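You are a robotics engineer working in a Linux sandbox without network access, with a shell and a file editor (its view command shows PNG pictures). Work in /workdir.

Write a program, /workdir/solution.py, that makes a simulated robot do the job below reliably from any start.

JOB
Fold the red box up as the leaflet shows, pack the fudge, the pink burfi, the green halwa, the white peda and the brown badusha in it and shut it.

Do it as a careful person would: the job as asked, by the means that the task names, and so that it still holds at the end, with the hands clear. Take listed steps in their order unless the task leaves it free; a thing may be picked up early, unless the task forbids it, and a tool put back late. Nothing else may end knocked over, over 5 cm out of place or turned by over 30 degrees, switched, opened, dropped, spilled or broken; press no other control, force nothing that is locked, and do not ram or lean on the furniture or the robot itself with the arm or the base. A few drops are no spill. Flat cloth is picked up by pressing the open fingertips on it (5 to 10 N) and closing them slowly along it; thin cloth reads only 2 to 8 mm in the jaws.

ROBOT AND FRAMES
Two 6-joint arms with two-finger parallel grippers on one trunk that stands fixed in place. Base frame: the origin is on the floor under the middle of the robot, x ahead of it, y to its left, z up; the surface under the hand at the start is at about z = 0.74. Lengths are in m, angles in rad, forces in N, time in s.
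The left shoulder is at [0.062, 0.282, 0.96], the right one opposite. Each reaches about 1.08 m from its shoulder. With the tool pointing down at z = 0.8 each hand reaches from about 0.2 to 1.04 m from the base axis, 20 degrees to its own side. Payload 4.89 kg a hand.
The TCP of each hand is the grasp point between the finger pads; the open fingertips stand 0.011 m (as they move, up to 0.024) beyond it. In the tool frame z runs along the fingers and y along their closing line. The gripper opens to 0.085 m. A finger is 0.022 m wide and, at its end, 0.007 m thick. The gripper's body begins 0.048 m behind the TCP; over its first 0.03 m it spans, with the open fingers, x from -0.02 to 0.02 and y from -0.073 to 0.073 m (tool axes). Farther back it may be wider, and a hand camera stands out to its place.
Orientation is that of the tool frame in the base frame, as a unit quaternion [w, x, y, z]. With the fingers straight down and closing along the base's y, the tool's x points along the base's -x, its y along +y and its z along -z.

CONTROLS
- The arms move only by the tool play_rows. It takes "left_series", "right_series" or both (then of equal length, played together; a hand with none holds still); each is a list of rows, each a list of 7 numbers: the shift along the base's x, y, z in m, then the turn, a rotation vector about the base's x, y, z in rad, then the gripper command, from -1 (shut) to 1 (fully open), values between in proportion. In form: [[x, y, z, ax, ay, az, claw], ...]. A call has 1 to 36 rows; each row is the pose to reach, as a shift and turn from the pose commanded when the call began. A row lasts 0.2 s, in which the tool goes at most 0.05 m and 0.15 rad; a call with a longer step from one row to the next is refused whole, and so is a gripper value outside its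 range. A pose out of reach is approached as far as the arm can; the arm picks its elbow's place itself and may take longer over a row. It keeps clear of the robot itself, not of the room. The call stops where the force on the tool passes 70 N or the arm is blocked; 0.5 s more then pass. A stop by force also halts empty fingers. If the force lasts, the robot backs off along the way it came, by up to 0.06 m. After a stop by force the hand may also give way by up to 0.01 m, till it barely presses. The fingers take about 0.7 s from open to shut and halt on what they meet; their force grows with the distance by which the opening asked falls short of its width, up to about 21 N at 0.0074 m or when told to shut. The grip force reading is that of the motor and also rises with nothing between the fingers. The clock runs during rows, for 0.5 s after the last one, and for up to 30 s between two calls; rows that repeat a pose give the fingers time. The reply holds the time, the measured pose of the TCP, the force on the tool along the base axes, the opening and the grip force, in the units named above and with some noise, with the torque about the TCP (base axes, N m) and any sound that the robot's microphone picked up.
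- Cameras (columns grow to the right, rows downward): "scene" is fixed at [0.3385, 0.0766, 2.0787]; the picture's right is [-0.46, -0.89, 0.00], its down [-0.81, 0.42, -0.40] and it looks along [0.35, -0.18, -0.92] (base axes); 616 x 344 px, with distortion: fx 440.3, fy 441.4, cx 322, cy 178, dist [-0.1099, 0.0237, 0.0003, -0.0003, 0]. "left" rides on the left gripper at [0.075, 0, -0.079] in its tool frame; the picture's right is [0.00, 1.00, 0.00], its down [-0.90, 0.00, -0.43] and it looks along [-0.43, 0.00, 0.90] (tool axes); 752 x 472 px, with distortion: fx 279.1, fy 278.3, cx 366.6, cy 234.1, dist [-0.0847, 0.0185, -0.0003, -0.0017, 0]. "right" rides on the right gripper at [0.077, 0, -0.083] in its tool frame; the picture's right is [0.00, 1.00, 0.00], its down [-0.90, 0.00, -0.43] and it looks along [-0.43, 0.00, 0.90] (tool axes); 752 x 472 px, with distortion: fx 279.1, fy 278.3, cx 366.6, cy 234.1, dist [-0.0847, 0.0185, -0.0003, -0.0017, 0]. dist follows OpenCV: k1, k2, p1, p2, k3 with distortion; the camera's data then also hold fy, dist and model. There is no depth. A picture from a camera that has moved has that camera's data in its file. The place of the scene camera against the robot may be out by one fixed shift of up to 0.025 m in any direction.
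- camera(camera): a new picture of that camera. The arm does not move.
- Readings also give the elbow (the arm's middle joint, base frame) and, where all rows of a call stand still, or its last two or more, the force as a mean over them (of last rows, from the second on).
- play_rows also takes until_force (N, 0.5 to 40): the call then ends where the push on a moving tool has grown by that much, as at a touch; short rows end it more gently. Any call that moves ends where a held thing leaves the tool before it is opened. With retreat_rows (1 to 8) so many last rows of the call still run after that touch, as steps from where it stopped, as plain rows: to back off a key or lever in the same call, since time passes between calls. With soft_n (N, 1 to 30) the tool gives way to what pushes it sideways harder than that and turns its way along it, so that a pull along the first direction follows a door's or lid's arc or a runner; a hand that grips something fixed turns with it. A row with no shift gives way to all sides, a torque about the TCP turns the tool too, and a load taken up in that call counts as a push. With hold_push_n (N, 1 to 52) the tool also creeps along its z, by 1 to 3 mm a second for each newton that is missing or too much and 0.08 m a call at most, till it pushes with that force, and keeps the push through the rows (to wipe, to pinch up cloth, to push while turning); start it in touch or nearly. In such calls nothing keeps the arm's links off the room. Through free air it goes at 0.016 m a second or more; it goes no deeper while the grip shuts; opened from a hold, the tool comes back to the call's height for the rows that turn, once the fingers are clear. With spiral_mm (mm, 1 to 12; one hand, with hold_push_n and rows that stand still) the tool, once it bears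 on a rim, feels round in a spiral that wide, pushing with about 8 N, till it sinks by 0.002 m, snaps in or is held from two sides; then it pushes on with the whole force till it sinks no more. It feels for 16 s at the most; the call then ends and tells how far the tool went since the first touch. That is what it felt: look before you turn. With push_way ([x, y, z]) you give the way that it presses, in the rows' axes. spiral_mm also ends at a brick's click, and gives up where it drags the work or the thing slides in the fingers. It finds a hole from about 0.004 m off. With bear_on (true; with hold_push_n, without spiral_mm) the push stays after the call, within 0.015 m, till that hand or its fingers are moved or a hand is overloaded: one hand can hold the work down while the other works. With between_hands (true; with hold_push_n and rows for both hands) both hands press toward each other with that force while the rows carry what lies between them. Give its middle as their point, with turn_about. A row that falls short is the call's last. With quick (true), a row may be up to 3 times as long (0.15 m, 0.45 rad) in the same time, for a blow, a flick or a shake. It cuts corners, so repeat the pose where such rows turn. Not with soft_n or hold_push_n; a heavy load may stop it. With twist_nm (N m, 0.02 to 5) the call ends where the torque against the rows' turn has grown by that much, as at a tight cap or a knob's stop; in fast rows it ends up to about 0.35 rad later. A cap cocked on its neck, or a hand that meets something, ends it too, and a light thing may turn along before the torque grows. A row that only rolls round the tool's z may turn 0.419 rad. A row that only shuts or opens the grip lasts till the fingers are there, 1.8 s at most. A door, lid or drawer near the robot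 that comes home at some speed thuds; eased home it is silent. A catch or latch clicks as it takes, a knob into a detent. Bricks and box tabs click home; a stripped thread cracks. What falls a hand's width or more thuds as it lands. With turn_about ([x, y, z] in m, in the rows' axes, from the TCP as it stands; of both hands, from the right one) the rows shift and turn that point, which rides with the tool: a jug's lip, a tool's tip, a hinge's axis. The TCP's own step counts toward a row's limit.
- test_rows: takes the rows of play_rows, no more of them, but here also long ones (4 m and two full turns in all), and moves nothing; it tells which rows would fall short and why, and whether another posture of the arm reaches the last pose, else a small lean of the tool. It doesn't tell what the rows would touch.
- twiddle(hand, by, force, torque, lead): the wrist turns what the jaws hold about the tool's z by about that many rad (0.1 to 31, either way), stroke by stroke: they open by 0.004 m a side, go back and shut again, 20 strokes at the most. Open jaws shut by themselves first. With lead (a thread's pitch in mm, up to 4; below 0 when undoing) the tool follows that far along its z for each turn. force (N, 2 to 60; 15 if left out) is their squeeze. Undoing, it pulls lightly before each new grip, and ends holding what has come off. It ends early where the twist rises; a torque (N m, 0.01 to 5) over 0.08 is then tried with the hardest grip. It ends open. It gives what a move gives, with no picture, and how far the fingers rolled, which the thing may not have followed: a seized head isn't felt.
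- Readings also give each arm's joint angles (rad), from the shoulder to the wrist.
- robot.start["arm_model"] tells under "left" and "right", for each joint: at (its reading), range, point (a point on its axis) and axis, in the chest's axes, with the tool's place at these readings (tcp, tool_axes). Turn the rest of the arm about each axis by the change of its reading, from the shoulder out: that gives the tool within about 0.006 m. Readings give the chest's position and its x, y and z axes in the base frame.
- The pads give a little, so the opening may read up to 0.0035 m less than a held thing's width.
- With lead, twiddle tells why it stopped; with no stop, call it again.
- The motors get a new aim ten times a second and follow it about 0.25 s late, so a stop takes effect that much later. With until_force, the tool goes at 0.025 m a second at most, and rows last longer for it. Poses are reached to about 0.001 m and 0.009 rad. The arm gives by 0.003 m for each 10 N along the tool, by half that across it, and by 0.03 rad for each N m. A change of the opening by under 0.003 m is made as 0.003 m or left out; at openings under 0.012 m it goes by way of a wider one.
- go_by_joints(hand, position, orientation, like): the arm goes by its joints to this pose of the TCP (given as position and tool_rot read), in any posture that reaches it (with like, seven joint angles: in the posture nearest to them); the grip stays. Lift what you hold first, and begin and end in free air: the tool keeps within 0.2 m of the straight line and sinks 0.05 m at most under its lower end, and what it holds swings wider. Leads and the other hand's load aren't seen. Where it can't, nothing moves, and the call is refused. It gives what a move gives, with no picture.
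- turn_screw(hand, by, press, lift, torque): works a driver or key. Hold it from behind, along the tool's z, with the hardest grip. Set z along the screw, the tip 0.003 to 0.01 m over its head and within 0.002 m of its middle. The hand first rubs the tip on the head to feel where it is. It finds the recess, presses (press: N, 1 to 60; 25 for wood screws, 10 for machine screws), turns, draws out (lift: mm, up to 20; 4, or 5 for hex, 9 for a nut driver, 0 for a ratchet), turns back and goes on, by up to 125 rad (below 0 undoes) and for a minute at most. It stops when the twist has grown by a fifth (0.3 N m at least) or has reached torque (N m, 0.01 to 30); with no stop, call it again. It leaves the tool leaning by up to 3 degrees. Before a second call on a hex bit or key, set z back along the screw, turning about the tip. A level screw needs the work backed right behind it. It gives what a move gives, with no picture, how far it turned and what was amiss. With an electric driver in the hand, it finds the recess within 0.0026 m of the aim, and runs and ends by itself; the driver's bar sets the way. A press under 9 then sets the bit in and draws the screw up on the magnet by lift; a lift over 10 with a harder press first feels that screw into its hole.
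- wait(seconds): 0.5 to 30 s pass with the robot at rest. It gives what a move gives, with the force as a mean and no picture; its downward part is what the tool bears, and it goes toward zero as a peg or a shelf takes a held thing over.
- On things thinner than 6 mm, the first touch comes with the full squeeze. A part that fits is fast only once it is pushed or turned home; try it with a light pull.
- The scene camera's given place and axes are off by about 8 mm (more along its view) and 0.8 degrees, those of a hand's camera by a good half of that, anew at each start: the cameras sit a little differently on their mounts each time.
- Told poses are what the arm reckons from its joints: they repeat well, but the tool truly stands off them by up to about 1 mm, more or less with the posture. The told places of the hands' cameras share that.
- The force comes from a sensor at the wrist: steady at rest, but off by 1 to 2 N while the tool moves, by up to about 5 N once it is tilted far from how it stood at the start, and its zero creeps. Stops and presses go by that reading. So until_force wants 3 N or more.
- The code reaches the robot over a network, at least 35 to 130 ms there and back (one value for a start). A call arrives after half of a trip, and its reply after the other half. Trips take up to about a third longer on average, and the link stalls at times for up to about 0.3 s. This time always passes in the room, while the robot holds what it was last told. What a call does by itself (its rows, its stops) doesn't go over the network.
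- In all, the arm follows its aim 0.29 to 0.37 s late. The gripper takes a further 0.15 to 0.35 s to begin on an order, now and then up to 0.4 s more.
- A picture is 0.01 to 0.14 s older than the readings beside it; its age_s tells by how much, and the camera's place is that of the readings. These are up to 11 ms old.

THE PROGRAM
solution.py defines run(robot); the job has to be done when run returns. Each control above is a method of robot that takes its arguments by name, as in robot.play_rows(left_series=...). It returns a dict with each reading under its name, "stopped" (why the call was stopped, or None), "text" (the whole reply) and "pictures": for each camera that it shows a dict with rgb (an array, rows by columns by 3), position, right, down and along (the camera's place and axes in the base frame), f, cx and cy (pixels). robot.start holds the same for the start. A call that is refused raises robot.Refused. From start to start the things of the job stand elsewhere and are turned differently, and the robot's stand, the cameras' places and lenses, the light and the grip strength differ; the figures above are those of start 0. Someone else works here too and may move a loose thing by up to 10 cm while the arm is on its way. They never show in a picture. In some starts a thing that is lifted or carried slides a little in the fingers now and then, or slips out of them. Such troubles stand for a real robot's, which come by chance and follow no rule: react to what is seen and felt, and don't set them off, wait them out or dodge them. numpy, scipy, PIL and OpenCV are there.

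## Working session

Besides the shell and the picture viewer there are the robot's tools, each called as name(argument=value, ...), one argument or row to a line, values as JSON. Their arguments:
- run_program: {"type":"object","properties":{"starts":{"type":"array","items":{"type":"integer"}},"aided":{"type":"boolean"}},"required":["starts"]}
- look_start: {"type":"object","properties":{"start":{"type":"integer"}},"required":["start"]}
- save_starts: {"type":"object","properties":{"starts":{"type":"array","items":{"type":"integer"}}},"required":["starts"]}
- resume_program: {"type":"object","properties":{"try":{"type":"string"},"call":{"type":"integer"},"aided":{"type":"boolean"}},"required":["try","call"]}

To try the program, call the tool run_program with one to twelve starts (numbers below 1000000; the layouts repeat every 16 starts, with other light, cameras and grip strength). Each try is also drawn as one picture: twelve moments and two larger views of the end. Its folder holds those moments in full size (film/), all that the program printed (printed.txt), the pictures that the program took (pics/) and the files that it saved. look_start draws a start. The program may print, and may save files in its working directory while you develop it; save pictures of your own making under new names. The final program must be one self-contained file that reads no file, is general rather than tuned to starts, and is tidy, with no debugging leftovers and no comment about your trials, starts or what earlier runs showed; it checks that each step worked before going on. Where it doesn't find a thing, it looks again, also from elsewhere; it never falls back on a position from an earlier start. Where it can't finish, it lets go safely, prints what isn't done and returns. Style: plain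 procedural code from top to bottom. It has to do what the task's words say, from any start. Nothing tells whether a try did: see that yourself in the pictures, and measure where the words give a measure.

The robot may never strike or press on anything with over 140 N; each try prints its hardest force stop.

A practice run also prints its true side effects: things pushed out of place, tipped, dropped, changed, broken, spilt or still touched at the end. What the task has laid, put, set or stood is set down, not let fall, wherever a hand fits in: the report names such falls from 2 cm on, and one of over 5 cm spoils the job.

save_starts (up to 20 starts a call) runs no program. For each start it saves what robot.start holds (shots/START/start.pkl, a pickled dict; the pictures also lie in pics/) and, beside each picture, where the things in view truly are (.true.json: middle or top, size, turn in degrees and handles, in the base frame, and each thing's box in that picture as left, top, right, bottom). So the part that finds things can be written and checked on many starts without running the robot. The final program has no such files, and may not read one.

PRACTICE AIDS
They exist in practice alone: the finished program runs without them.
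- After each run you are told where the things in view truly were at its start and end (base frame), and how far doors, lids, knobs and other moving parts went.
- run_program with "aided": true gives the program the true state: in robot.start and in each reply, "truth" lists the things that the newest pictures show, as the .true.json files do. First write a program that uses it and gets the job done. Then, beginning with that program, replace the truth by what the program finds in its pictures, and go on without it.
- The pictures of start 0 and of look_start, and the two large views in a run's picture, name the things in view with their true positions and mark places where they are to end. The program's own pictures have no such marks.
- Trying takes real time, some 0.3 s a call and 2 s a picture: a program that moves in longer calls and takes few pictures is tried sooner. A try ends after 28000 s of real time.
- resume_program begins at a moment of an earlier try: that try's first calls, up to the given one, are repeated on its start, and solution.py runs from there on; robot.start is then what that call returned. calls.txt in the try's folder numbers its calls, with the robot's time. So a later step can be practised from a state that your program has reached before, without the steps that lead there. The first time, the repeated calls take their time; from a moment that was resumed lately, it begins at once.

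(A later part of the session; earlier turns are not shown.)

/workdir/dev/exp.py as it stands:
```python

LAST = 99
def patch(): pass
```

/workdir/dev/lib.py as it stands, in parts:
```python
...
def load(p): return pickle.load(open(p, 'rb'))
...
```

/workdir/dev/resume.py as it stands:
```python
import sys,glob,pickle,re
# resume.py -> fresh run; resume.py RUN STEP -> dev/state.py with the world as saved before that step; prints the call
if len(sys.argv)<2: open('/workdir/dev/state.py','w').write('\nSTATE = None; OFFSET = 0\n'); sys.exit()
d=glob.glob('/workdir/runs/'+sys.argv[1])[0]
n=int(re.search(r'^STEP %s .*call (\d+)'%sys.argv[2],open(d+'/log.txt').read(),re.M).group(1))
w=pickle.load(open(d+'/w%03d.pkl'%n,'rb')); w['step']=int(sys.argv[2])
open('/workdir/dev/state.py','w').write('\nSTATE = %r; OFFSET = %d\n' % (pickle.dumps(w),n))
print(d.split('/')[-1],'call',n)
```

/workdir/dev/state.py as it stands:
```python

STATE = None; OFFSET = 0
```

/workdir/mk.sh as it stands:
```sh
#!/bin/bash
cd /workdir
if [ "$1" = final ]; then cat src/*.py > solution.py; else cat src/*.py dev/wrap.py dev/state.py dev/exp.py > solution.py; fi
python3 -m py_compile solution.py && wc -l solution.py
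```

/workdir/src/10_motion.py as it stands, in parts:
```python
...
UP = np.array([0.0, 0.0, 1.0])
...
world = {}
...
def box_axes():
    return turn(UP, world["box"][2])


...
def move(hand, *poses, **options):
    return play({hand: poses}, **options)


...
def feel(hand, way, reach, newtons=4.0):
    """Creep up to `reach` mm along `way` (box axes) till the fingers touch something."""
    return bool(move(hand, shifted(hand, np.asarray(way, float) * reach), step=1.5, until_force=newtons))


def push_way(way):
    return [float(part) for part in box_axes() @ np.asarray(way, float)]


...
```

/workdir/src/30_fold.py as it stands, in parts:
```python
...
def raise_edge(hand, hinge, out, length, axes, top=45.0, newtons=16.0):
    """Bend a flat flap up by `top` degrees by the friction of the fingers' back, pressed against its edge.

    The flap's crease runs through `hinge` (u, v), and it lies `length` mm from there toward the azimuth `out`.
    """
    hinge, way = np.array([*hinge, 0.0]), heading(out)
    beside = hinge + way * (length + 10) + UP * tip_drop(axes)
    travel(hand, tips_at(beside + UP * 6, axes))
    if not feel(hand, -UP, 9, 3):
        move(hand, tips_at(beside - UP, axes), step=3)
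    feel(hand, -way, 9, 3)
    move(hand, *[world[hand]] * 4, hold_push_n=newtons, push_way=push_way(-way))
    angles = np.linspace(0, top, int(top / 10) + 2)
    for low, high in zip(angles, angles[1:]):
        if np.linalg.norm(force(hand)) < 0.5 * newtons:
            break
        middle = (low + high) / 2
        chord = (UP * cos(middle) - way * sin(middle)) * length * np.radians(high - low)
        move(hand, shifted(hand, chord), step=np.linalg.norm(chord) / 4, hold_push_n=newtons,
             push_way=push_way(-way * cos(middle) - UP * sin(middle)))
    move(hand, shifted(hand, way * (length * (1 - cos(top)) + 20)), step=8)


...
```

run_program(
  starts=[16,17,18,20],
  aided=true,
)

```text
start 16: the program crashed; ended at 255 s after 170 calls; force stops 0; side effects: wr sweet box is still touched; picture: runs/044_start16/film.png
truly, at the start (base frame, m): red box middle [0.729, -0.286, 0.741], turned 157.0 degrees; fudge middle [0.803, 0.066, 0.755], turned -79.0 degrees; red box inside top [0.729, -0.287, 0.743], turned 157.0 degrees; pink burfi middle [0.857, 0.08, 0.754], turned -86.0 degrees; green halwa middle [0.913, 0.082, 0.754], turned -80.0 degrees; white peda middle [0.968, 0.096, 0.753], turned -82.0 degrees; brown badusha middle [1.024, 0.098, 0.754], turned -82.0 degrees; red box right side middle [0.636, -0.245, 0.741], turned to -0.0 degrees (shut 90.0, open 0.0); red box right front ear middle [0.678, -0.147, 0.741], turned to -0.0 degrees (shut 90.0, open 0.0); red box right back ear middle [0.594, -0.344, 0.741], turned to 0.0 degrees (shut 90.0, open 0.0); red box front wall middle [0.772, -0.187, 0.741], turned to -0.0 degrees (shut 90.0, open 0.0); red box back wall middle [0.687, -0.384, 0.741], turned to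 -0.0 degrees (shut 90.0, open 0.0); red box right lid wing middle [0.561, -0.445, 0.741], turned to 0.0 degrees (shut 90.0, open 0.0); red box wall top middle [0.783, -0.161, 0.741], turned to -0.0 degrees (shut 90.0, open 0.0); red box inner wall middle [0.794, -0.134, 0.741], turned to -0.0 degrees (shut 90.0, open 0.0); red box lid middle [0.647, -0.478, 0.741], turned to -0.0 degrees (shut 90.0, open 0.0)
truly, at the end (base frame, m): red box middle [0.752, -0.237, 0.741], turned -179.0 degrees; fudge middle [0.803, 0.066, 0.755], turned -79.0 degrees; red box inside top [0.752, -0.239, 0.743], turned -179.0 degrees; pink burfi middle [0.857, 0.08, 0.754], turned -86.0 degrees; green halwa middle [0.913, 0.082, 0.754], turned -80.0 degrees; white peda middle [0.968, 0.096, 0.753], turned -82.0 degrees; brown badusha middle [1.024, 0.098, 0.754], turned -82.0 degrees; red box left back ear middle [0.814, -0.32, 0.776], turned to 78.7 degrees (shut 90.0, open 0.0); red box back wall middle [0.753, -0.344, 0.741], turned to 0.0 degrees (shut 90.0, open 0.0); red box inner wall middle [0.751, -0.075, 0.753], turned to 25.8 degrees (shut 90.0, open 0.0); red box right back ear middle [0.693, -0.32, 0.776], turned to 81.3 degrees (shut 90.0, open 0.0); red box left side middle [0.839, -0.236, 0.765], turned to 67.0 degrees (shut 90.0, open 0.0); red box wall top middle [0.751, -0.101, 0.742], turned to 0.3 degrees (shut 90.0, open 0.0); red box right side middle [0.666, -0.238, 0.765], turned to 68.3 degrees (shut 90.0, open 0.0); red box front wall middle [0.751, -0.13, 0.742], turned to -0.0 degrees (shut 90.0, open 0.0); red box left front ear middle [0.811, -0.153, 0.776], turned to 78.6 degrees (shut 90.0, open 0.0)
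truly, parts that move: red box right side turns from 90 (shut) to 0 (open) degrees: -0 at the start, -0 to 147.6 on the way, 68.3 at the end; red box right front ear turns from 90 (shut) to 0 (open) degrees: -0 at the start, -27.5 to 155.5 on the way, 78.9 at the end; red box right back ear turns from 90 (shut) to 0 (open) degrees: 0 at the start, -27.5 to 159.5 on the way, 81.3 at the end; red box front wall turns from 90 (shut) to 0 (open) degrees: -0 at the start, -0.2 to 0.1 on the way, -0 at the end; red box back wall turns from 90 (shut) to 0 (open) degrees: -0 at the start, -0 to 0.1 on the way, 0 at the end; red box right lid wing turns from 90 (shut) to 0 (open) degrees: 0 at the start, 0 to 0.1 on the way, 0.1 at the end; red box wall top turns from 90 (shut) to 0 (open) degrees: -0 at the start, -0.1 to 14.4 on the way, 0.3 at the end; red box inner wall turns from 90 (shut) to 0 (open) degrees: -0 at the start, -0 to 57.8 on the way, 25.8 at the end
Traceback (most recent call last):
  File "solution.py", line 1429, in run
    if STATE is None: return _run(robot)
                             ~~~~^^^^^^^
  File "solution.py", line 1322, in run
    persist(*to_do[0][1:])
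    ~~~~~~~^^^^^^^^^^^^^^^
  File "solution.py", line 1421, in persist
    try: _persist(step, *a)
         ~~~~~~~~^^^^^^^^^^
  File "solution.py", line 729, in persist
    return step(*arguments)
  File "solution.py", line 931, in raise_front
    route = staged([(6, 14, 60, 30, SHUT), (25, 36, 88, 28, SHUT), (50, 61, 113, 25, SHUT), (72, 83, 135, 20, SHUT),
  File "solution.py", line 917, in staged
    return [rolling_pose(*[np.interp(at, range(len(stages)), column) for column in stages.T])
            ~~~~~~~~~~~~^^^^^^^^^^^^^^^^^^^^^^^^^^^^^^^^^^^^^^^^^^^^^^^^^^^^^^^^^^^^^^^^^^^^^
  File "solution.py", line 904, in rolling_pose
    hinge = np.arforward([-81.9, 0, 1.5])
            ^^^^^^^^^^^^
AttributeError: module 'numpy' has no attribute 'arforward'

start 17: the program crashed; ended at 351 s after 238 calls; force stops 0; side effects: wr sweet box is still touched; picture: runs/044_start17/film.png
truly, at the start (base frame, m): red box middle [0.839, -0.295, 0.741], turned -170.0 degrees; fudge middle [1.007, -0.049, 0.755], turned 81.0 degrees; red box inside top [0.839, -0.297, 0.743], turned -170.0 degrees; pink burfi middle [0.951, -0.044, 0.754], turned 74.0 degrees; green halwa middle [0.898, -0.026, 0.754], turned 80.0 degrees; white peda middle [0.842, -0.021, 0.753], turned 78.0 degrees; brown badusha middle [0.788, -0.004, 0.754], turned 78.0 degrees; red box right back ear middle [0.756, -0.417, 0.741], turned to 0.0 degrees (shut 90.0, open 0.0); red box right side middle [0.738, -0.312, 0.741], turned to -0.0 degrees (shut 90.0, open 0.0); red box right lid wing middle [0.784, -0.52, 0.741], turned to 0.0 degrees (shut 90.0, open 0.0); red box right front ear middle [0.72, -0.206, 0.741], turned to -0.0 degrees (shut 90.0, open 0.0); red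 box back wall middle [0.856, -0.401, 0.741], turned to -0.0 degrees (shut 90.0, open 0.0); red box lid middle [0.873, -0.501, 0.741], turned to 0.0 degrees (shut 90.0, open 0.0); red box front wall middle [0.821, -0.189, 0.741], turned to -0.0 degrees (shut 90.0, open 0.0); red box lid flap middle [0.89, -0.597, 0.741], turned to 0.0 degrees (shut 90.0, open 0.0); red box wall top middle [0.816, -0.161, 0.741], turned to -0.0 degrees (shut 90.0, open 0.0)
truly, at the end (base frame, m): red box middle [0.752, -0.306, 0.741], turned 176.0 degrees; fudge middle [1.007, -0.049, 0.755], turned 81.0 degrees; red box inside top [0.752, -0.307, 0.743], turned 176.0 degrees; pink burfi middle [0.951, -0.044, 0.754], turned 74.0 degrees; green halwa middle [0.898, -0.026, 0.754], turned 80.0 degrees; white peda middle [0.842, -0.021, 0.753], turned 78.0 degrees; brown badusha middle [0.788, -0.004, 0.754], turned 78.0 degrees; red box left back ear middle [0.806, -0.393, 0.775], turned to 79.3 degrees (shut 90.0, open 0.0); red box back wall middle [0.744, -0.413, 0.741], turned to 0.0 degrees (shut 90.0, open 0.0); red box inner wall middle [0.763, -0.145, 0.754], turned to 29.4 degrees (shut 90.0, open 0.0); red box right back ear middle [0.687, -0.384, 0.776], turned to 80.9 degrees (shut 90.0, open 0.0); red box left side middle [0.838, -0.312, 0.765], turned to 68.6 degrees (shut 90.0, open 0.0); red box wall top middle [0.761, -0.17, 0.742], turned to 0.8 degrees (shut 90.0, open 0.0); red box right side middle [0.666, -0.3, 0.765], turned to 68.5 degrees (shut 90.0, open 0.0); red box front wall middle [0.759, -0.199, 0.741], turned to -0.0 degrees (shut 90.0, open 0.0); red box left front ear middle [0.817, -0.226, 0.776], turned to 79.2 degrees (shut 90.0, open 0.0)
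truly, parts that move: red box right back ear turns from 90 (shut) to 0 (open) degrees: 0 at the start, -27.7 to 159 on the way, 80.9 at the end; red box right side turns from 90 (shut) to 0 (open) degrees: -0 at the start, -0 to 147.6 on the way, 68.5 at the end; red box right lid wing turns from 90 (shut) to 0 (open) degrees: 0 at the start, 0 to 0 on the way, 0 at the end; red box right front ear turns from 90 (shut) to 0 (open) degrees: -0 at the start, -27.7 to 154.7 on the way, 79 at the end; red box back wall turns from 90 (shut) to 0 (open) degrees: -0 at the start, -0 to 0.1 on the way, 0 at the end; red box lid turns from 90 (shut) to 0 (open) degrees: 0 at the start, 0 to 0 on the way, -0 at the end; red box front wall turns from 90 (shut) to 0 (open) degrees: -0 at the start, -0.2 to -0 on the way, -0 at the end; red box lid flap turns from 90 (shut) to 0 (open) degrees: 0 at the start, 0 to 0 on the way, 0 at the end
Traceback (most recent call last):
  File "solution.py", line 1429, in run
    if STATE is None: return _run(robot)
                             ~~~~^^^^^^^
  File "solution.py", line 1322, in run
    persist(*to_do[0][1:])
    ~~~~~~~^^^^^^^^^^^^^^^
  File "solution.py", line 1421, in persist
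    try: _persist(step, *a)
         ~~~~~~~~^^^^^^^^^^
  File "solution.py", line 729, in persist
    return step(*arguments)
  File "solution.py", line 931, in raise_front
    route = staged([(6, 14, 60, 30, SHUT), (25, 36, 88, 28, SHUT), (50, 61, 113, 25, SHUT), (72, 83, 135, 20, SHUT),
  File "solution.py", line 917, in staged
    return [rolling_pose(*[np.interp(at, range(len(stages)), column) for column in stages.T])
            ~~~~~~~~~~~~^^^^^^^^^^^^^^^^^^^^^^^^^^^^^^^^^^^^^^^^^^^^^^^^^^^^^^^^^^^^^^^^^^^^^
  File "solution.py", line 904, in rolling_pose
    hinge = np.arforward([-81.9, 0, 1.5])
            ^^^^^^^^^^^^
AttributeError: module 'numpy' has no attribute 'arforward'

start 18: the program crashed; ended at 274 s after 183 calls; force stops 0; side effects: wr sweet box is still touched; picture: runs/044_start18/film.png
truly, at the start (base frame, m): red box middle [0.685, -0.332, 0.741], turned 175.0 degrees; fudge middle [0.712, -0.034, 0.755], turned -43.0 degrees; red box inside top [0.685, -0.333, 0.743], turned 175.0 degrees; pink burfi middle [0.748, 0.009, 0.754], turned -50.0 degrees; green halwa middle [0.793, 0.043, 0.754], turned -44.0 degrees; white peda middle [0.829, 0.086, 0.753], turned -46.0 degrees; brown badusha middle [0.874, 0.121, 0.754], turned -46.0 degrees; red box right front ear middle [0.592, -0.216, 0.741], turned to -0.0 degrees (shut 90.0, open 0.0); red box right side middle [0.583, -0.324, 0.741], turned to -0.0 degrees (shut 90.0, open 0.0); red box front wall middle [0.693, -0.225, 0.741], turned to -0.0 degrees (shut 90.0, open 0.0); red box wall top middle [0.696, -0.196, 0.741], turned to -0.0 degrees (shut 90.0, open 0.0); steel sweet tray middle [0.791, 0.046, 0.745], turned -46.0 degrees; red box inner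 wall middle [0.698, -0.167, 0.741], turned to 0.0 degrees (shut 90.0, open 0.0); red box right back ear middle [0.575, -0.43, 0.741], turned to 0.0 degrees (shut 90.0, open 0.0); red box back wall middle [0.676, -0.439, 0.741], turned to -0.0 degrees (shut 90.0, open 0.0); red box left front ear middle [0.795, -0.233, 0.741], turned to -0.0 degrees (shut 90.0, open 0.0)
truly, at the end (base frame, m): red box middle [0.675, -0.336, 0.741], turned 175.0 degrees; fudge middle [0.712, -0.034, 0.755], turned -43.0 degrees; red box inside top [0.675, -0.338, 0.743], turned 175.0 degrees; pink burfi middle [0.748, 0.009, 0.754], turned -50.0 degrees; green halwa middle [0.793, 0.043, 0.754], turned -44.0 degrees; white peda middle [0.829, 0.086, 0.753], turned -46.0 degrees; brown badusha middle [0.874, 0.121, 0.754], turned -46.0 degrees; red box left back ear middle [0.728, -0.425, 0.776], turned to 79.6 degrees (shut 90.0, open 0.0); red box back wall middle [0.665, -0.443, 0.742], turned to 0.0 degrees (shut 90.0, open 0.0); red box inner wall middle [0.689, -0.175, 0.753], turned to 25.7 degrees (shut 90.0, open 0.0); red box right back ear middle [0.609, -0.414, 0.775], turned to 80.1 degrees (shut 90.0, open 0.0); red box left side middle [0.761, -0.344, 0.765], turned to 67.4 degrees (shut 90.0, open 0.0); red box wall top middle [0.687, -0.201, 0.742], turned to 0.2 degrees (shut 90.0, open 0.0); red box right side middle [0.59, -0.329, 0.766], turned to 69.4 degrees (shut 90.0, open 0.0); red box front wall middle [0.684, -0.229, 0.741], turned to -0.0 degrees (shut 90.0, open 0.0); red box left front ear middle [0.742, -0.258, 0.776], turned to 79.4 degrees (shut 90.0, open 0.0)
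truly, parts that move: red box right front ear turns from 90 (shut) to 0 (open) degrees: -0 at the start, -27.9 to 154.3 on the way, 78.6 at the end; red box right side turns from 90 (shut) to 0 (open) degrees: -0 at the start, -0 to 147.5 on the way, 69.4 at the end; red box front wall turns from 90 (shut) to 0 (open) degrees: -0 at the start, -0.1 to -0 on the way, -0 at the end; red box wall top turns from 90 (shut) to 0 (open) degrees: -0 at the start, -0.1 to 14.4 on the way, 0.2 at the end; red box inner wall turns from 90 (shut) to 0 (open) degrees: 0 at the start, 0 to 57.3 on the way, 25.7 at the end; red box right back ear turns from 90 (shut) to 0 (open) degrees: 0 at the start, -27.8 to 156.9 on the way, 80.1 at the end; red box back wall turns from 90 (shut) to 0 (open) degrees: -0 at the start, -0 to -0 on the way, 0 at the end; red box left front ear turns from 90 (shut) to 0 (open) degrees: -0 at the start, -23.8 to 155 on the way, 79.4 at the end
Traceback (most recent call last):
  File "solution.py", line 1429, in run
    if STATE is None: return _run(robot)
                             ~~~~^^^^^^^
  File "solution.py", line 1322, in run
    persist(*to_do[0][1:])
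    ~~~~~~~^^^^^^^^^^^^^^^
  File "solution.py", line 1421, in persist
    try: _persist(step, *a)
         ~~~~~~~~^^^^^^^^^^
  File "solution.py", line 729, in persist
    return step(*arguments)
  File "solution.py", line 931, in raise_front
    route = staged([(6, 14, 60, 30, SHUT), (25, 36, 88, 28, SHUT), (50, 61, 113, 25, SHUT), (72, 83, 135, 20, SHUT),
  File "solution.py", line 917, in staged
    return [rolling_pose(*[np.interp(at, range(len(stages)), column) for column in stages.T])
            ~~~~~~~~~~~~^^^^^^^^^^^^^^^^^^^^^^^^^^^^^^^^^^^^^^^^^^^^^^^^^^^^^^^^^^^^^^^^^^^^^
  File "solution.py", line 904, in rolling_pose
    hinge = np.arforward([-81.9, 0, 1.5])
            ^^^^^^^^^^^^
AttributeError: module 'numpy' has no attribute 'arforward'

start 20: the program crashed; ended at 289 s after 199 calls; force stops 0; side effects: wr sweet box is still touched; picture: runs/044_start20/film.png
truly, at the start (base frame, m): red box middle [0.741, -0.166, 0.741], turned 162.0 degrees; fudge middle [0.838, 0.23, 0.755], turned -127.0 degrees; red box inside top [0.741, -0.167, 0.743], turned 162.0 degrees; pink burfi middle [0.885, 0.198, 0.754], turned -134.0 degrees; green halwa middle [0.924, 0.158, 0.754], turned -128.0 degrees; white peda middle [0.97, 0.126, 0.753], turned -130.0 degrees; brown badusha middle [1.009, 0.085, 0.754], turned -130.0 degrees; red box right back ear middle [0.612, -0.237, 0.741], turned to 0.0 degrees (shut 90.0, open 0.0); red box back wall middle [0.709, -0.268, 0.741], turned to -0.0 degrees (shut 90.0, open 0.0); red box right side middle [0.644, -0.135, 0.741], turned to -0.0 degrees (shut 90.0, open 0.0); red box right lid wing middle [0.59, -0.341, 0.741], turned to 0.0 degrees (shut 90.0, open 0.0); red box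 lid middle [0.678, -0.365, 0.741], turned to 0.0 degrees (shut 90.0, open 0.0); red box left back ear middle [0.806, -0.298, 0.741], turned to 0.0 degrees (shut 90.0, open 0.0); red box left side middle [0.839, -0.197, 0.741], turned to -0.0 degrees (shut 90.0, open 0.0); red box right front ear middle [0.676, -0.033, 0.741], turned to -0.0 degrees (shut 90.0, open 0.0); red box front wall middle [0.773, -0.064, 0.741], turned to -0.0 degrees (shut 90.0, open 0.0)
truly, at the end (base frame, m): red box middle [0.729, -0.189, 0.741], turned 177.0 degrees; fudge middle [0.838, 0.23, 0.755], turned -127.0 degrees; red box inside top [0.729, -0.191, 0.743], turned 177.0 degrees; pink burfi middle [0.885, 0.198, 0.754], turned -134.0 degrees; green halwa middle [0.924, 0.158, 0.754], turned -128.0 degrees; white peda middle [0.97, 0.126, 0.753], turned -130.0 degrees; brown badusha middle [1.009, 0.085, 0.754], turned -130.0 degrees; red box left back ear middle [0.784, -0.275, 0.775], turned to 79.7 degrees (shut 90.0, open 0.0); red box back wall middle [0.724, -0.296, 0.741], turned to 0.0 degrees (shut 90.0, open 0.0); red box inner wall middle [0.737, -0.027, 0.752], turned to 25.5 degrees (shut 90.0, open 0.0); red box right back ear middle [0.665, -0.269, 0.776], turned to 81.0 degrees (shut 90.0, open 0.0); red box left side middle [0.814, -0.193, 0.765], turned to 68.6 degrees (shut 90.0, open 0.0); red box wall top middle [0.735, -0.053, 0.742], turned to 0.2 degrees (shut 90.0, open 0.0); red box right side middle [0.643, -0.185, 0.765], turned to 68.2 degrees (shut 90.0, open 0.0); red box front wall middle [0.734, -0.082, 0.741], turned to -0.0 degrees (shut 90.0, open 0.0); red box left front ear middle [0.792, -0.108, 0.776], turned to 78.4 degrees (shut 90.0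, open 0.0)
truly, parts that move: red box right back ear turns from 90 (shut) to 0 (open) degrees: 0 at the start, -26.9 to 158.7 on the way, 81 at the end; red box back wall turns from 90 (shut) to 0 (open) degrees: -0 at the start, -0 to -0 on the way, 0 at the end; red box right side turns from 90 (shut) to 0 (open) degrees: -0 at the start, -0 to 147.2 on the way, 68.2 at the end; red box right lid wing turns from 90 (shut) to 0 (open) degrees: 0 at the start, 0 to 0 on the way, 0 at the end; red box lid turns from 90 (shut) to 0 (open) degrees: 0 at the start, 0 to 0 on the way, -0 at the end; red box left back ear turns from 90 (shut) to 0 (open) degrees: 0 at the start, -22.4 to 156.6 on the way, 79.7 at the end; red box left side turns from 90 (shut) to 0 (open) degrees: -0 at the start, -0 to 145.6 on the way, 68.6 at the end; red box right front ear turns from 90 (shut) to 0 (open) degrees: -0 at the start, -26.9 to 154.3 on the way, 78.6 at the end
Traceback (most recent call last):
  File "solution.py", line 1429, in run
    if STATE is None: return _run(robot)
                             ~~~~^^^^^^^
  File "solution.py", line 1322, in run
    persist(*to_do[0][1:])
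    ~~~~~~~^^^^^^^^^^^^^^^
  File "solution.py", line 1421, in persist
    try: _persist(step, *a)
         ~~~~~~~~^^^^^^^^^^
  File "solution.py", line 729, in persist
    return step(*arguments)
  File "solution.py", line 931, in raise_front
    route = staged([(6, 14, 60, 30, SHUT), (25, 36, 88, 28, SHUT), (50, 61, 113, 25, SHUT), (72, 83, 135, 20, SHUT),
  File "solution.py", line 917, in staged
    return [rolling_pose(*[np.interp(at, range(len(stages)), column) for column in stages.T])
            ~~~~~~~~~~~~^^^^^^^^^^^^^^^^^^^^^^^^^^^^^^^^^^^^^^^^^^^^^^^^^^^^^^^^^^^^^^^^^^^^^
  File "solution.py", line 904, in rolling_pose
    hinge = np.arforward([-81.9, 0, 1.5])
            ^^^^^^^^^^^^
AttributeError: module 'numpy' has no attribute 'arforward'
```

```bash
cd /workdir && sed -i 's/np\.arforward(/np.array(/' src/30_fold.py && sed -n '/^def rolling_pose/,/^def staged/p' src/30_fold.py && ./lg s 044 && grep -h "^STEP 7" runs/044_*/log.txt; which pyflakes; python3 -c "import pyflakes" 
```

```text
def rolling_pose(wall, top, inner, lean, slack, lever=31.0):
    """The pose in which one finger bears on the inner wall, when the front wall, the wall top and the inner wall
    have risen by these angles from the table. The other finger stands `slack` mm outside the front wall."""
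    def forward(angle):
        return np.array([-cos(angle), 0, sin(angle)])

    hinge = np.array([-81.9, 0, 1.5])
    creases = np.cumsum([hinge + 50.9 * forward(wall), 6.9 * forward(top)], axis=0)
    normal, outward, across, shank = forward(inner - 90), forward(wall - 90), forward(180 - lean), forward(90 - lean)
    corners = [across * a + shank * b for a, b in ((0, 0), (6.5, 0), (13, 6.5))]
    pad = creases[1] + lever * forward(inner) + normal * (1.5 - min(normal @ corner for corner in corners))
    snug = max(*((pad - creases) @ across + 2), ((pad - hinge) @ outward - 2) / (across @ outward))
    opening = 0.0 if slack < 0 else float(np.clip(snug + slack, 0, 48))
    axes = rolling_axes(lean)
    return tips_at(pad - across * opening / 2 + UP * tip_drop(rolling_axes(0)), axes, opening)


def staged(stages):
== /workdir/runs/044_start16
    hinge = np.arforward([-81.9, 0, 1.5])
            ^^^^^^^^^^^^
    raise AttributeError(f"module {__name__!r} has no attribute {attr!r}")
AttributeError: module 'numpy' has no attribute 'arforward'
== /workdir/runs/044_start17
  !! TROUBLE the far side did not come up
    hinge = np.arforward([-81.9, 0, 1.5])
            ^^^^^^^^^^^^
    raise AttributeError(f"module {__name__!r} has no attribute {attr!r}")
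AttributeError: module 'numpy' has no attribute 'arforward'
== /workdir/runs/044_start18
    hinge = np.arforward([-81.9, 0, 1.5])
            ^^^^^^^^^^^^
    raise AttributeError(f"module {__name__!r} has no attribute {attr!r}")
AttributeError: module 'numpy' has no attribute 'arforward'
== /workdir/runs/044_start20
    hinge = np.arforward([-81.9, 0, 1.5])
            ^^^^^^^^^^^^
    raise AttributeError(f"module {__name__!r} has no attribute {attr!r}")
AttributeError: module 'numpy' has no attribute 'arforward'
STEP 7 raise_front call 144 cpu 12
STEP 7 raise_front call 213 cpu 16
STEP 7 raise_front call 157 cpu 12
STEP 7 raise_front call 174 cpu 13which: no pyflakes in (/usr/local/sbin:/usr/local/bin:/usr/sbin:/usr/bin:/sbin:/bin)
Traceback (most recent call last):
  File "<string>", line 1, in <module>
    import pyflakes
ModuleNotFoundError: No module named 'pyflakes'
```

```bash
cd /workdir && grep -n "TROUBLE" runs/044_start17/log.txt; n=$(grep -n "TROUBLE" runs/044_start17/log.txt | head -1 | cut -d: -f1); ./lg 044_start17 $((n-16)) $((n+30)); for s in 16 17 18 20; do grep -h "LOOK" runs/044_start$s/log.txt | tail -12 | sed -E 's/.*err(\([^)]*\)).*/\1/' | tr '\n' ' '; echo; done
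```

```text
95:  !! TROUBLE the far side did not come up
  LOOK n625 s0.007 err(-1.5 1.0 y-0.3) 
109 t134 reach_for<hold l(-50.4 0.1 114.7) F(-2.1 -0.2 -1.4) box=(-1 1 2 y-0 t0) 
  LOOK n601 s0.007 err(-0.8 0.9 y-0.4) 
113 t137 travel<reach_for l(-49.7 -0.0 13.9) F(-2.2 -0.3 -0.3) 
114 t139 feel<hold l(-49.7 -0.3 6.4) F(-1.3 0.5 1.1) box=(-1 1 1 y-0 t0) STOP 10 (left hand): touch
115 t141 bear_down<hold l(-49.8 0.1 4.6) F(-6.9 -8.6 42.9) 
116 t143 bear_down<hold l(-49.8 0.1 4.7) F(-1.6 -3.7 45.0) box=(0 1 1 y-0 t0) 
  LOOK n608 s0.009 err(-0.4 1.7 y-0.6) 
120 t148 travel<raise_edge r(9.8 136.6 6.9) F(-0.0 0.4 0.0) box=(-0 2 1 y-1 t0) 
121 t149 travel<raise_edge r(10.4 138.1 5.1) F(-0.5 -0.0 -0.4) 
122 t151 feel<raise_edge r(10.7 138.5 0.4) F(-0.2 -0.0 0.0) STOP 5 (right hand): touch
123 t152 feel<raise_edge r(10.5 134.6 1.5) F(0.2 0.0 0.1) STOP 5 (right hand): touch
124 t154 raise_edge<fold_side r(10.1 126.9 3.2) F(-0.2 3.3 4.2) 
125 t156 raise_edge<fold_side r(10.1 159.5 0.4) F(-0.3 0.1 -0.5) 
126 t160 travel<over_fold r(55.0 148.2 5.0) F(0.0 0.0 -0.5) 
127 t164 feel<over_fold r(55.4 123.5 6.0) F(-0.0 0.8 0.1) 
  !! TROUBLE the far side did not come up
128 t167 stand_back<stand_back l(-52.2 -1.5 216.3) F(-2.6 0.1 -1.3) r(55.3 124.4 239.8) F(-0.0 0.1 -0.6) box=(-3 -1 2 y0 t0) 
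129 t170 stand_back<stand_back l(-482.9 16.4 355.5) F(0.2 -0.1 -0.8) r(-39.5 -16.9 355.4) F(-0.0 0.1 -0.8) 
  LOOK n689 s0.005 err(0.2 -0.1 y0.5) RS 73/76 LS -1/0 RFE -16/-16 RBE -17/-16 
133 t175 reach_for<hold l(-50.1 -0.1 114.0) F(-2.1 0.1 -0.6) box=(0 -0 2 y0 t0) 
  LOOK n691 s0.010 err(0.1 0.3 y0.4) 
137 t177 travel<reach_for l(-50.2 0.7 14.2) F(-1.8 -0.1 -1.5) box=(0 0 2 y0 t0) 
138 t180 feel<hold l(-50.2 0.4 6.5) F(-1.7 0.5 0.1) STOP 8 (left hand): touch
139 t181 bear_down<hold l(-50.3 0.5 4.7) F(-7.3 -9.6 44.2) box=(0 0 1 y0 t0) 
140 t183 bear_down<hold l(-50.3 0.5 4.9) F(-2.3 -1.3 44.4) 
  LOOK n581 s0.015 err(0.3 0.9 y0.2) 
144 t188 travel<raise_edge r(9.4 137.7 6.4) F(0.3 0.0 0.5) box=(0 1 1 y0 t0) 
145 t190 feel<raise_edge r(10.0 137.9 0.4) F(-0.1 0.3 0.3) STOP 6 (right hand): touch
146 t192 feel<raise_edge r(9.8 134.5 1.0) F(-0.1 0.8 -0.2) STOP 5 (right hand): touch
147 t193 raise_edge<fold_side r(10.6 132.4 1.5) F(-0.3 15.3 -0.1) box=(0 1 1 y-1 t0) LS=1 
148 t195 raise_edge<fold_side r(10.7 131.5 9.8) F(0.9 14.0 -1.1) LS=10 
149 t196 raise_edge<fold_side r(10.9 128.7 17.4) F(1.8 14.8 0.3) box=(0 -0 1 y-1 t0) LS=19 
150 t198 raise_edge<fold_side r(10.8 124.7 25.8) F(2.5 14.3 2.2) LS=30 
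151 t199 raise_edge<fold_side r(10.7 118.7 34.1) F(1.2 13.1 5.2) LS=42 
152 t201 raise_edge<fold_side r(10.7 112.6 39.7) F(1.2 12.2 7.9) LS=52 
153 t203 raise_edge<fold_side r(10.2 142.1 34.2) F(0.1 0.0 -1.3) LS=22 
154 t206 travel<over_fold r(54.5 147.6 5.4) F(0.1 0.4 0.6) 
155 t209 feel<over_fold r(55.0 134.4 5.9) F(-0.2 0.5 -0.5) LS=23 STOP 12 (right hand): touch
156 t214 over_fold<fold_side r(54.7 52.0 26.0) F(0.4 15.8 9.9) box=(0 -1 1 y-2 t0) LBE=-23 LS=146 LFE=-23 
157 t218 over_fold<fold_side r(54.4 112.7 77.6) F(0.1 0.1 -0.4) LS=75 LBE=-11 LFE=-11 
158 t219 overlook<expect r(59.4 59.7 199.4) F(0.4 0.6 -1.0) 
  LOOK n583 s0.006 err(-0.6 0.2 y-0.5) LS 73/75 
STEP 3 fold_ear 1 -1 call 161 cpu 12
162 t223 travel<fold_ear r(81.7 -116.6 19.5) F(-0.1 -0.8 -0.2) box=(0 0 1 y-0 t0) 
163 t230 fold_ear<persist r(45.2 -53.4 19.4) F(0.6 0.9 -0.2) RBE=159 RS=74 
164 t233 fold_ear<persist r(106.3 -48.5 74.0) F(-0.0 -0.8 -0.8) RBE=81 
(-0.7 0.7 y-0.1) (-1.0 1.6 y0.3) (-0.8 1.3 y0.2) (-0.4 0.8 y0.4) (-1.1 0.6 y0.2) (-0.1 0.4 y0.2) (-0.2 0.2 y0.2) (-1.0 0.8 y-0.0) (-1.0 0.5 y0.0) (-0.9 0.5 y0.0) (-0.5 1.0 y-0.6) (-1.0 0.7 y-0.7) 
(0.3 0.9 y0.2) (-0.6 0.2 y-0.5) (0.3 1.4 y-0.5) (0.3 1.4 y-0.6) (-0.6 -0.1 y0.4) (-0.4 -0.2 y0.4) (-0.5 -0.2 y0.4) (-0.5 0.9 y0.2) (-0.4 0.7 y0.2) (-0.5 0.6 y0.2) (-1.3 -0.1 y-0.3) (-1.1 -0.6 y-0.6) 
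(-1.2 -0.7 y0.4) (-0.3 -0.1 y-0.2) (-0.0 -0.0 y-0.3) (0.0 -0.1 y-0.2) (-0.4 -0.1 y0.6) (-0.1 -0.2 y0.6) (-0.2 -0.5 y0.6) (-0.9 -0.5 y0.5) (-0.9 -0.9 y0.5) (-0.9 -0.8 y0.5) (-0.5 -0.5 y-0.1) (-1.4 -1.2 y-0.4) 
(-0.7 0.3 y0.1) (0.2 0.5 y-0.3) (0.5 0.5 y-0.3) (0.5 0.2 y-0.3) (0.4 0.5 y0.4) (0.2 0.6 y0.4) (0.1 0.6 y0.4) (0.5 0.5 y0.2) (0.5 0.2 y0.3) (0.4 0.3 y0.3) (0.2 0.1 y-0.3) (0.1 -0.4 y-0.4) 
```

```bash
cd /workdir && python3 - <<'EOF'
def sub(path, old, new):
    s=open(path).read(); assert s.count(old)==1,(path,old,s.count(old)); open(path,'w').write(s.replace(old,new))
sub('src/30_fold.py','''    feel(hand, -way, 9, 3)
    move(hand, *[world[hand]] * 4, hold_push_n=newtons, push_way=push_way(-way))
''','''    level = world[hand][0][2] - 0.0005
    feel(hand, -way, 9, 3)
    low = np.array([*world[hand][0][:2], level]), *world[hand][1:]
    move(hand, *[low] * 5, hold_push_n=newtons, push_way=push_way(-way - 0.1 * UP))
''')
sub('src/10_motion.py','''box_axes() @ np.asarray(way, float)]''','''box_axes() @ way / np.linalg.norm(way)]''')
EOF
cat > dev/dry.py <<'EOF'
"""Dry run of the whole job against a stub robot: catches coding slips and illegal rows."""
import ast, glob, pickle, sys, numpy as np
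from scipy.spatial.transform import Rotation as R
src=''.join(open(f).read() for f in sorted(glob.glob('/workdir/src/*.py')))
class T(ast.NodeTransformer):
    def visit_Raise(s,n):
        return ast.copy_location(ast.Expr(ast.Call(ast.Name('WOULD',ast.Load()),[n.exc],[])),n) if n.exc else n
G={'WOULD':lambda e: seen.add(str(e)[:40])}; seen=set()
exec(compile(ast.fix_missing_locations(T().visit(ast.parse(src))),'sol','exec'),G)
start=pickle.load(open('/workdir/shots/%s/start.pkl'%(sys.argv[1] if len(sys.argv)>1 else 0),'rb'))
class Robot:
    class Refused(Exception): pass
    def __init__(s):
        s.start=start; s.r=dict(start); s.n=0; s.rows=0
    def camera(s,camera): s.n+=1; return {'pictures':{camera:start['pictures'][camera]},'text':''}
    def play_rows(s,**k):
        s.n+=1; r=dict(s.r,stopped='touch' if 'until_force' in k and s.n%7 else None,text='click')
        assert len({len(v) for h,v in k.items() if h.endswith('series')})==1
        for h in ('left','right'):
            if h+'_series' not in k: continue
            a=np.array(k[h+'_series']); assert 1<=len(a)<=36 and np.isfinite(a).all(); s.rows+=len(a)
            z=np.vstack([np.zeros(7),a]); assert np.linalg.norm(np.diff(z[:,:3],axis=0),axis=1).max()<=.05
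            assert (R.from_rotvec(z[1:,3:6])*R.from_rotvec(z[:-1,3:6]).inv()).magnitude().max()<=.15
            w,x,y,zz=r[h+'_tool_rot']; q=(R.from_rotvec(a[-1,3:6])*R.from_quat([x,y,zz,w])).as_quat()
            r[h+'_position']=np.array(r[h+'_position'])+a[-1,:3]; r[h+'_tool_rot']=[q[3],*q[:3]]
            r[h+'_grip_width']=max((a[-1,6]+1)/2*.085,0.009); r[h+'_finger_force']=4.0; r[h+'_ft_force']=[9.,0,3]
        s.r=r; return r
    def wait(s,seconds): return s.r
real=G['look']; count=[0]
def look(*c):
    count[0]+=1
    if count[0]%25==1:
        keep=dict(G['world']['bends']),G['world']['box']; v=real(*c); G['world']['bends'],G['world']['box']=keep; look.v=v
    return look.v
G['look']=look
r=Robot(); G['run'](r); print(r.n,'calls',r.rows,'rows',len(seen),'checks tripped')
EOF
time python3 dev/dry.py
```

```text
The box is folded, packed and shut.
298 calls 2376 rows 8 checks tripped
real	0m10.214s
user	0m12.320s
sys	0m0.239s
```

```bash
cd /workdir && python3 dev/resume.py && ./mk.sh
```

```text
1443 solution.py
```

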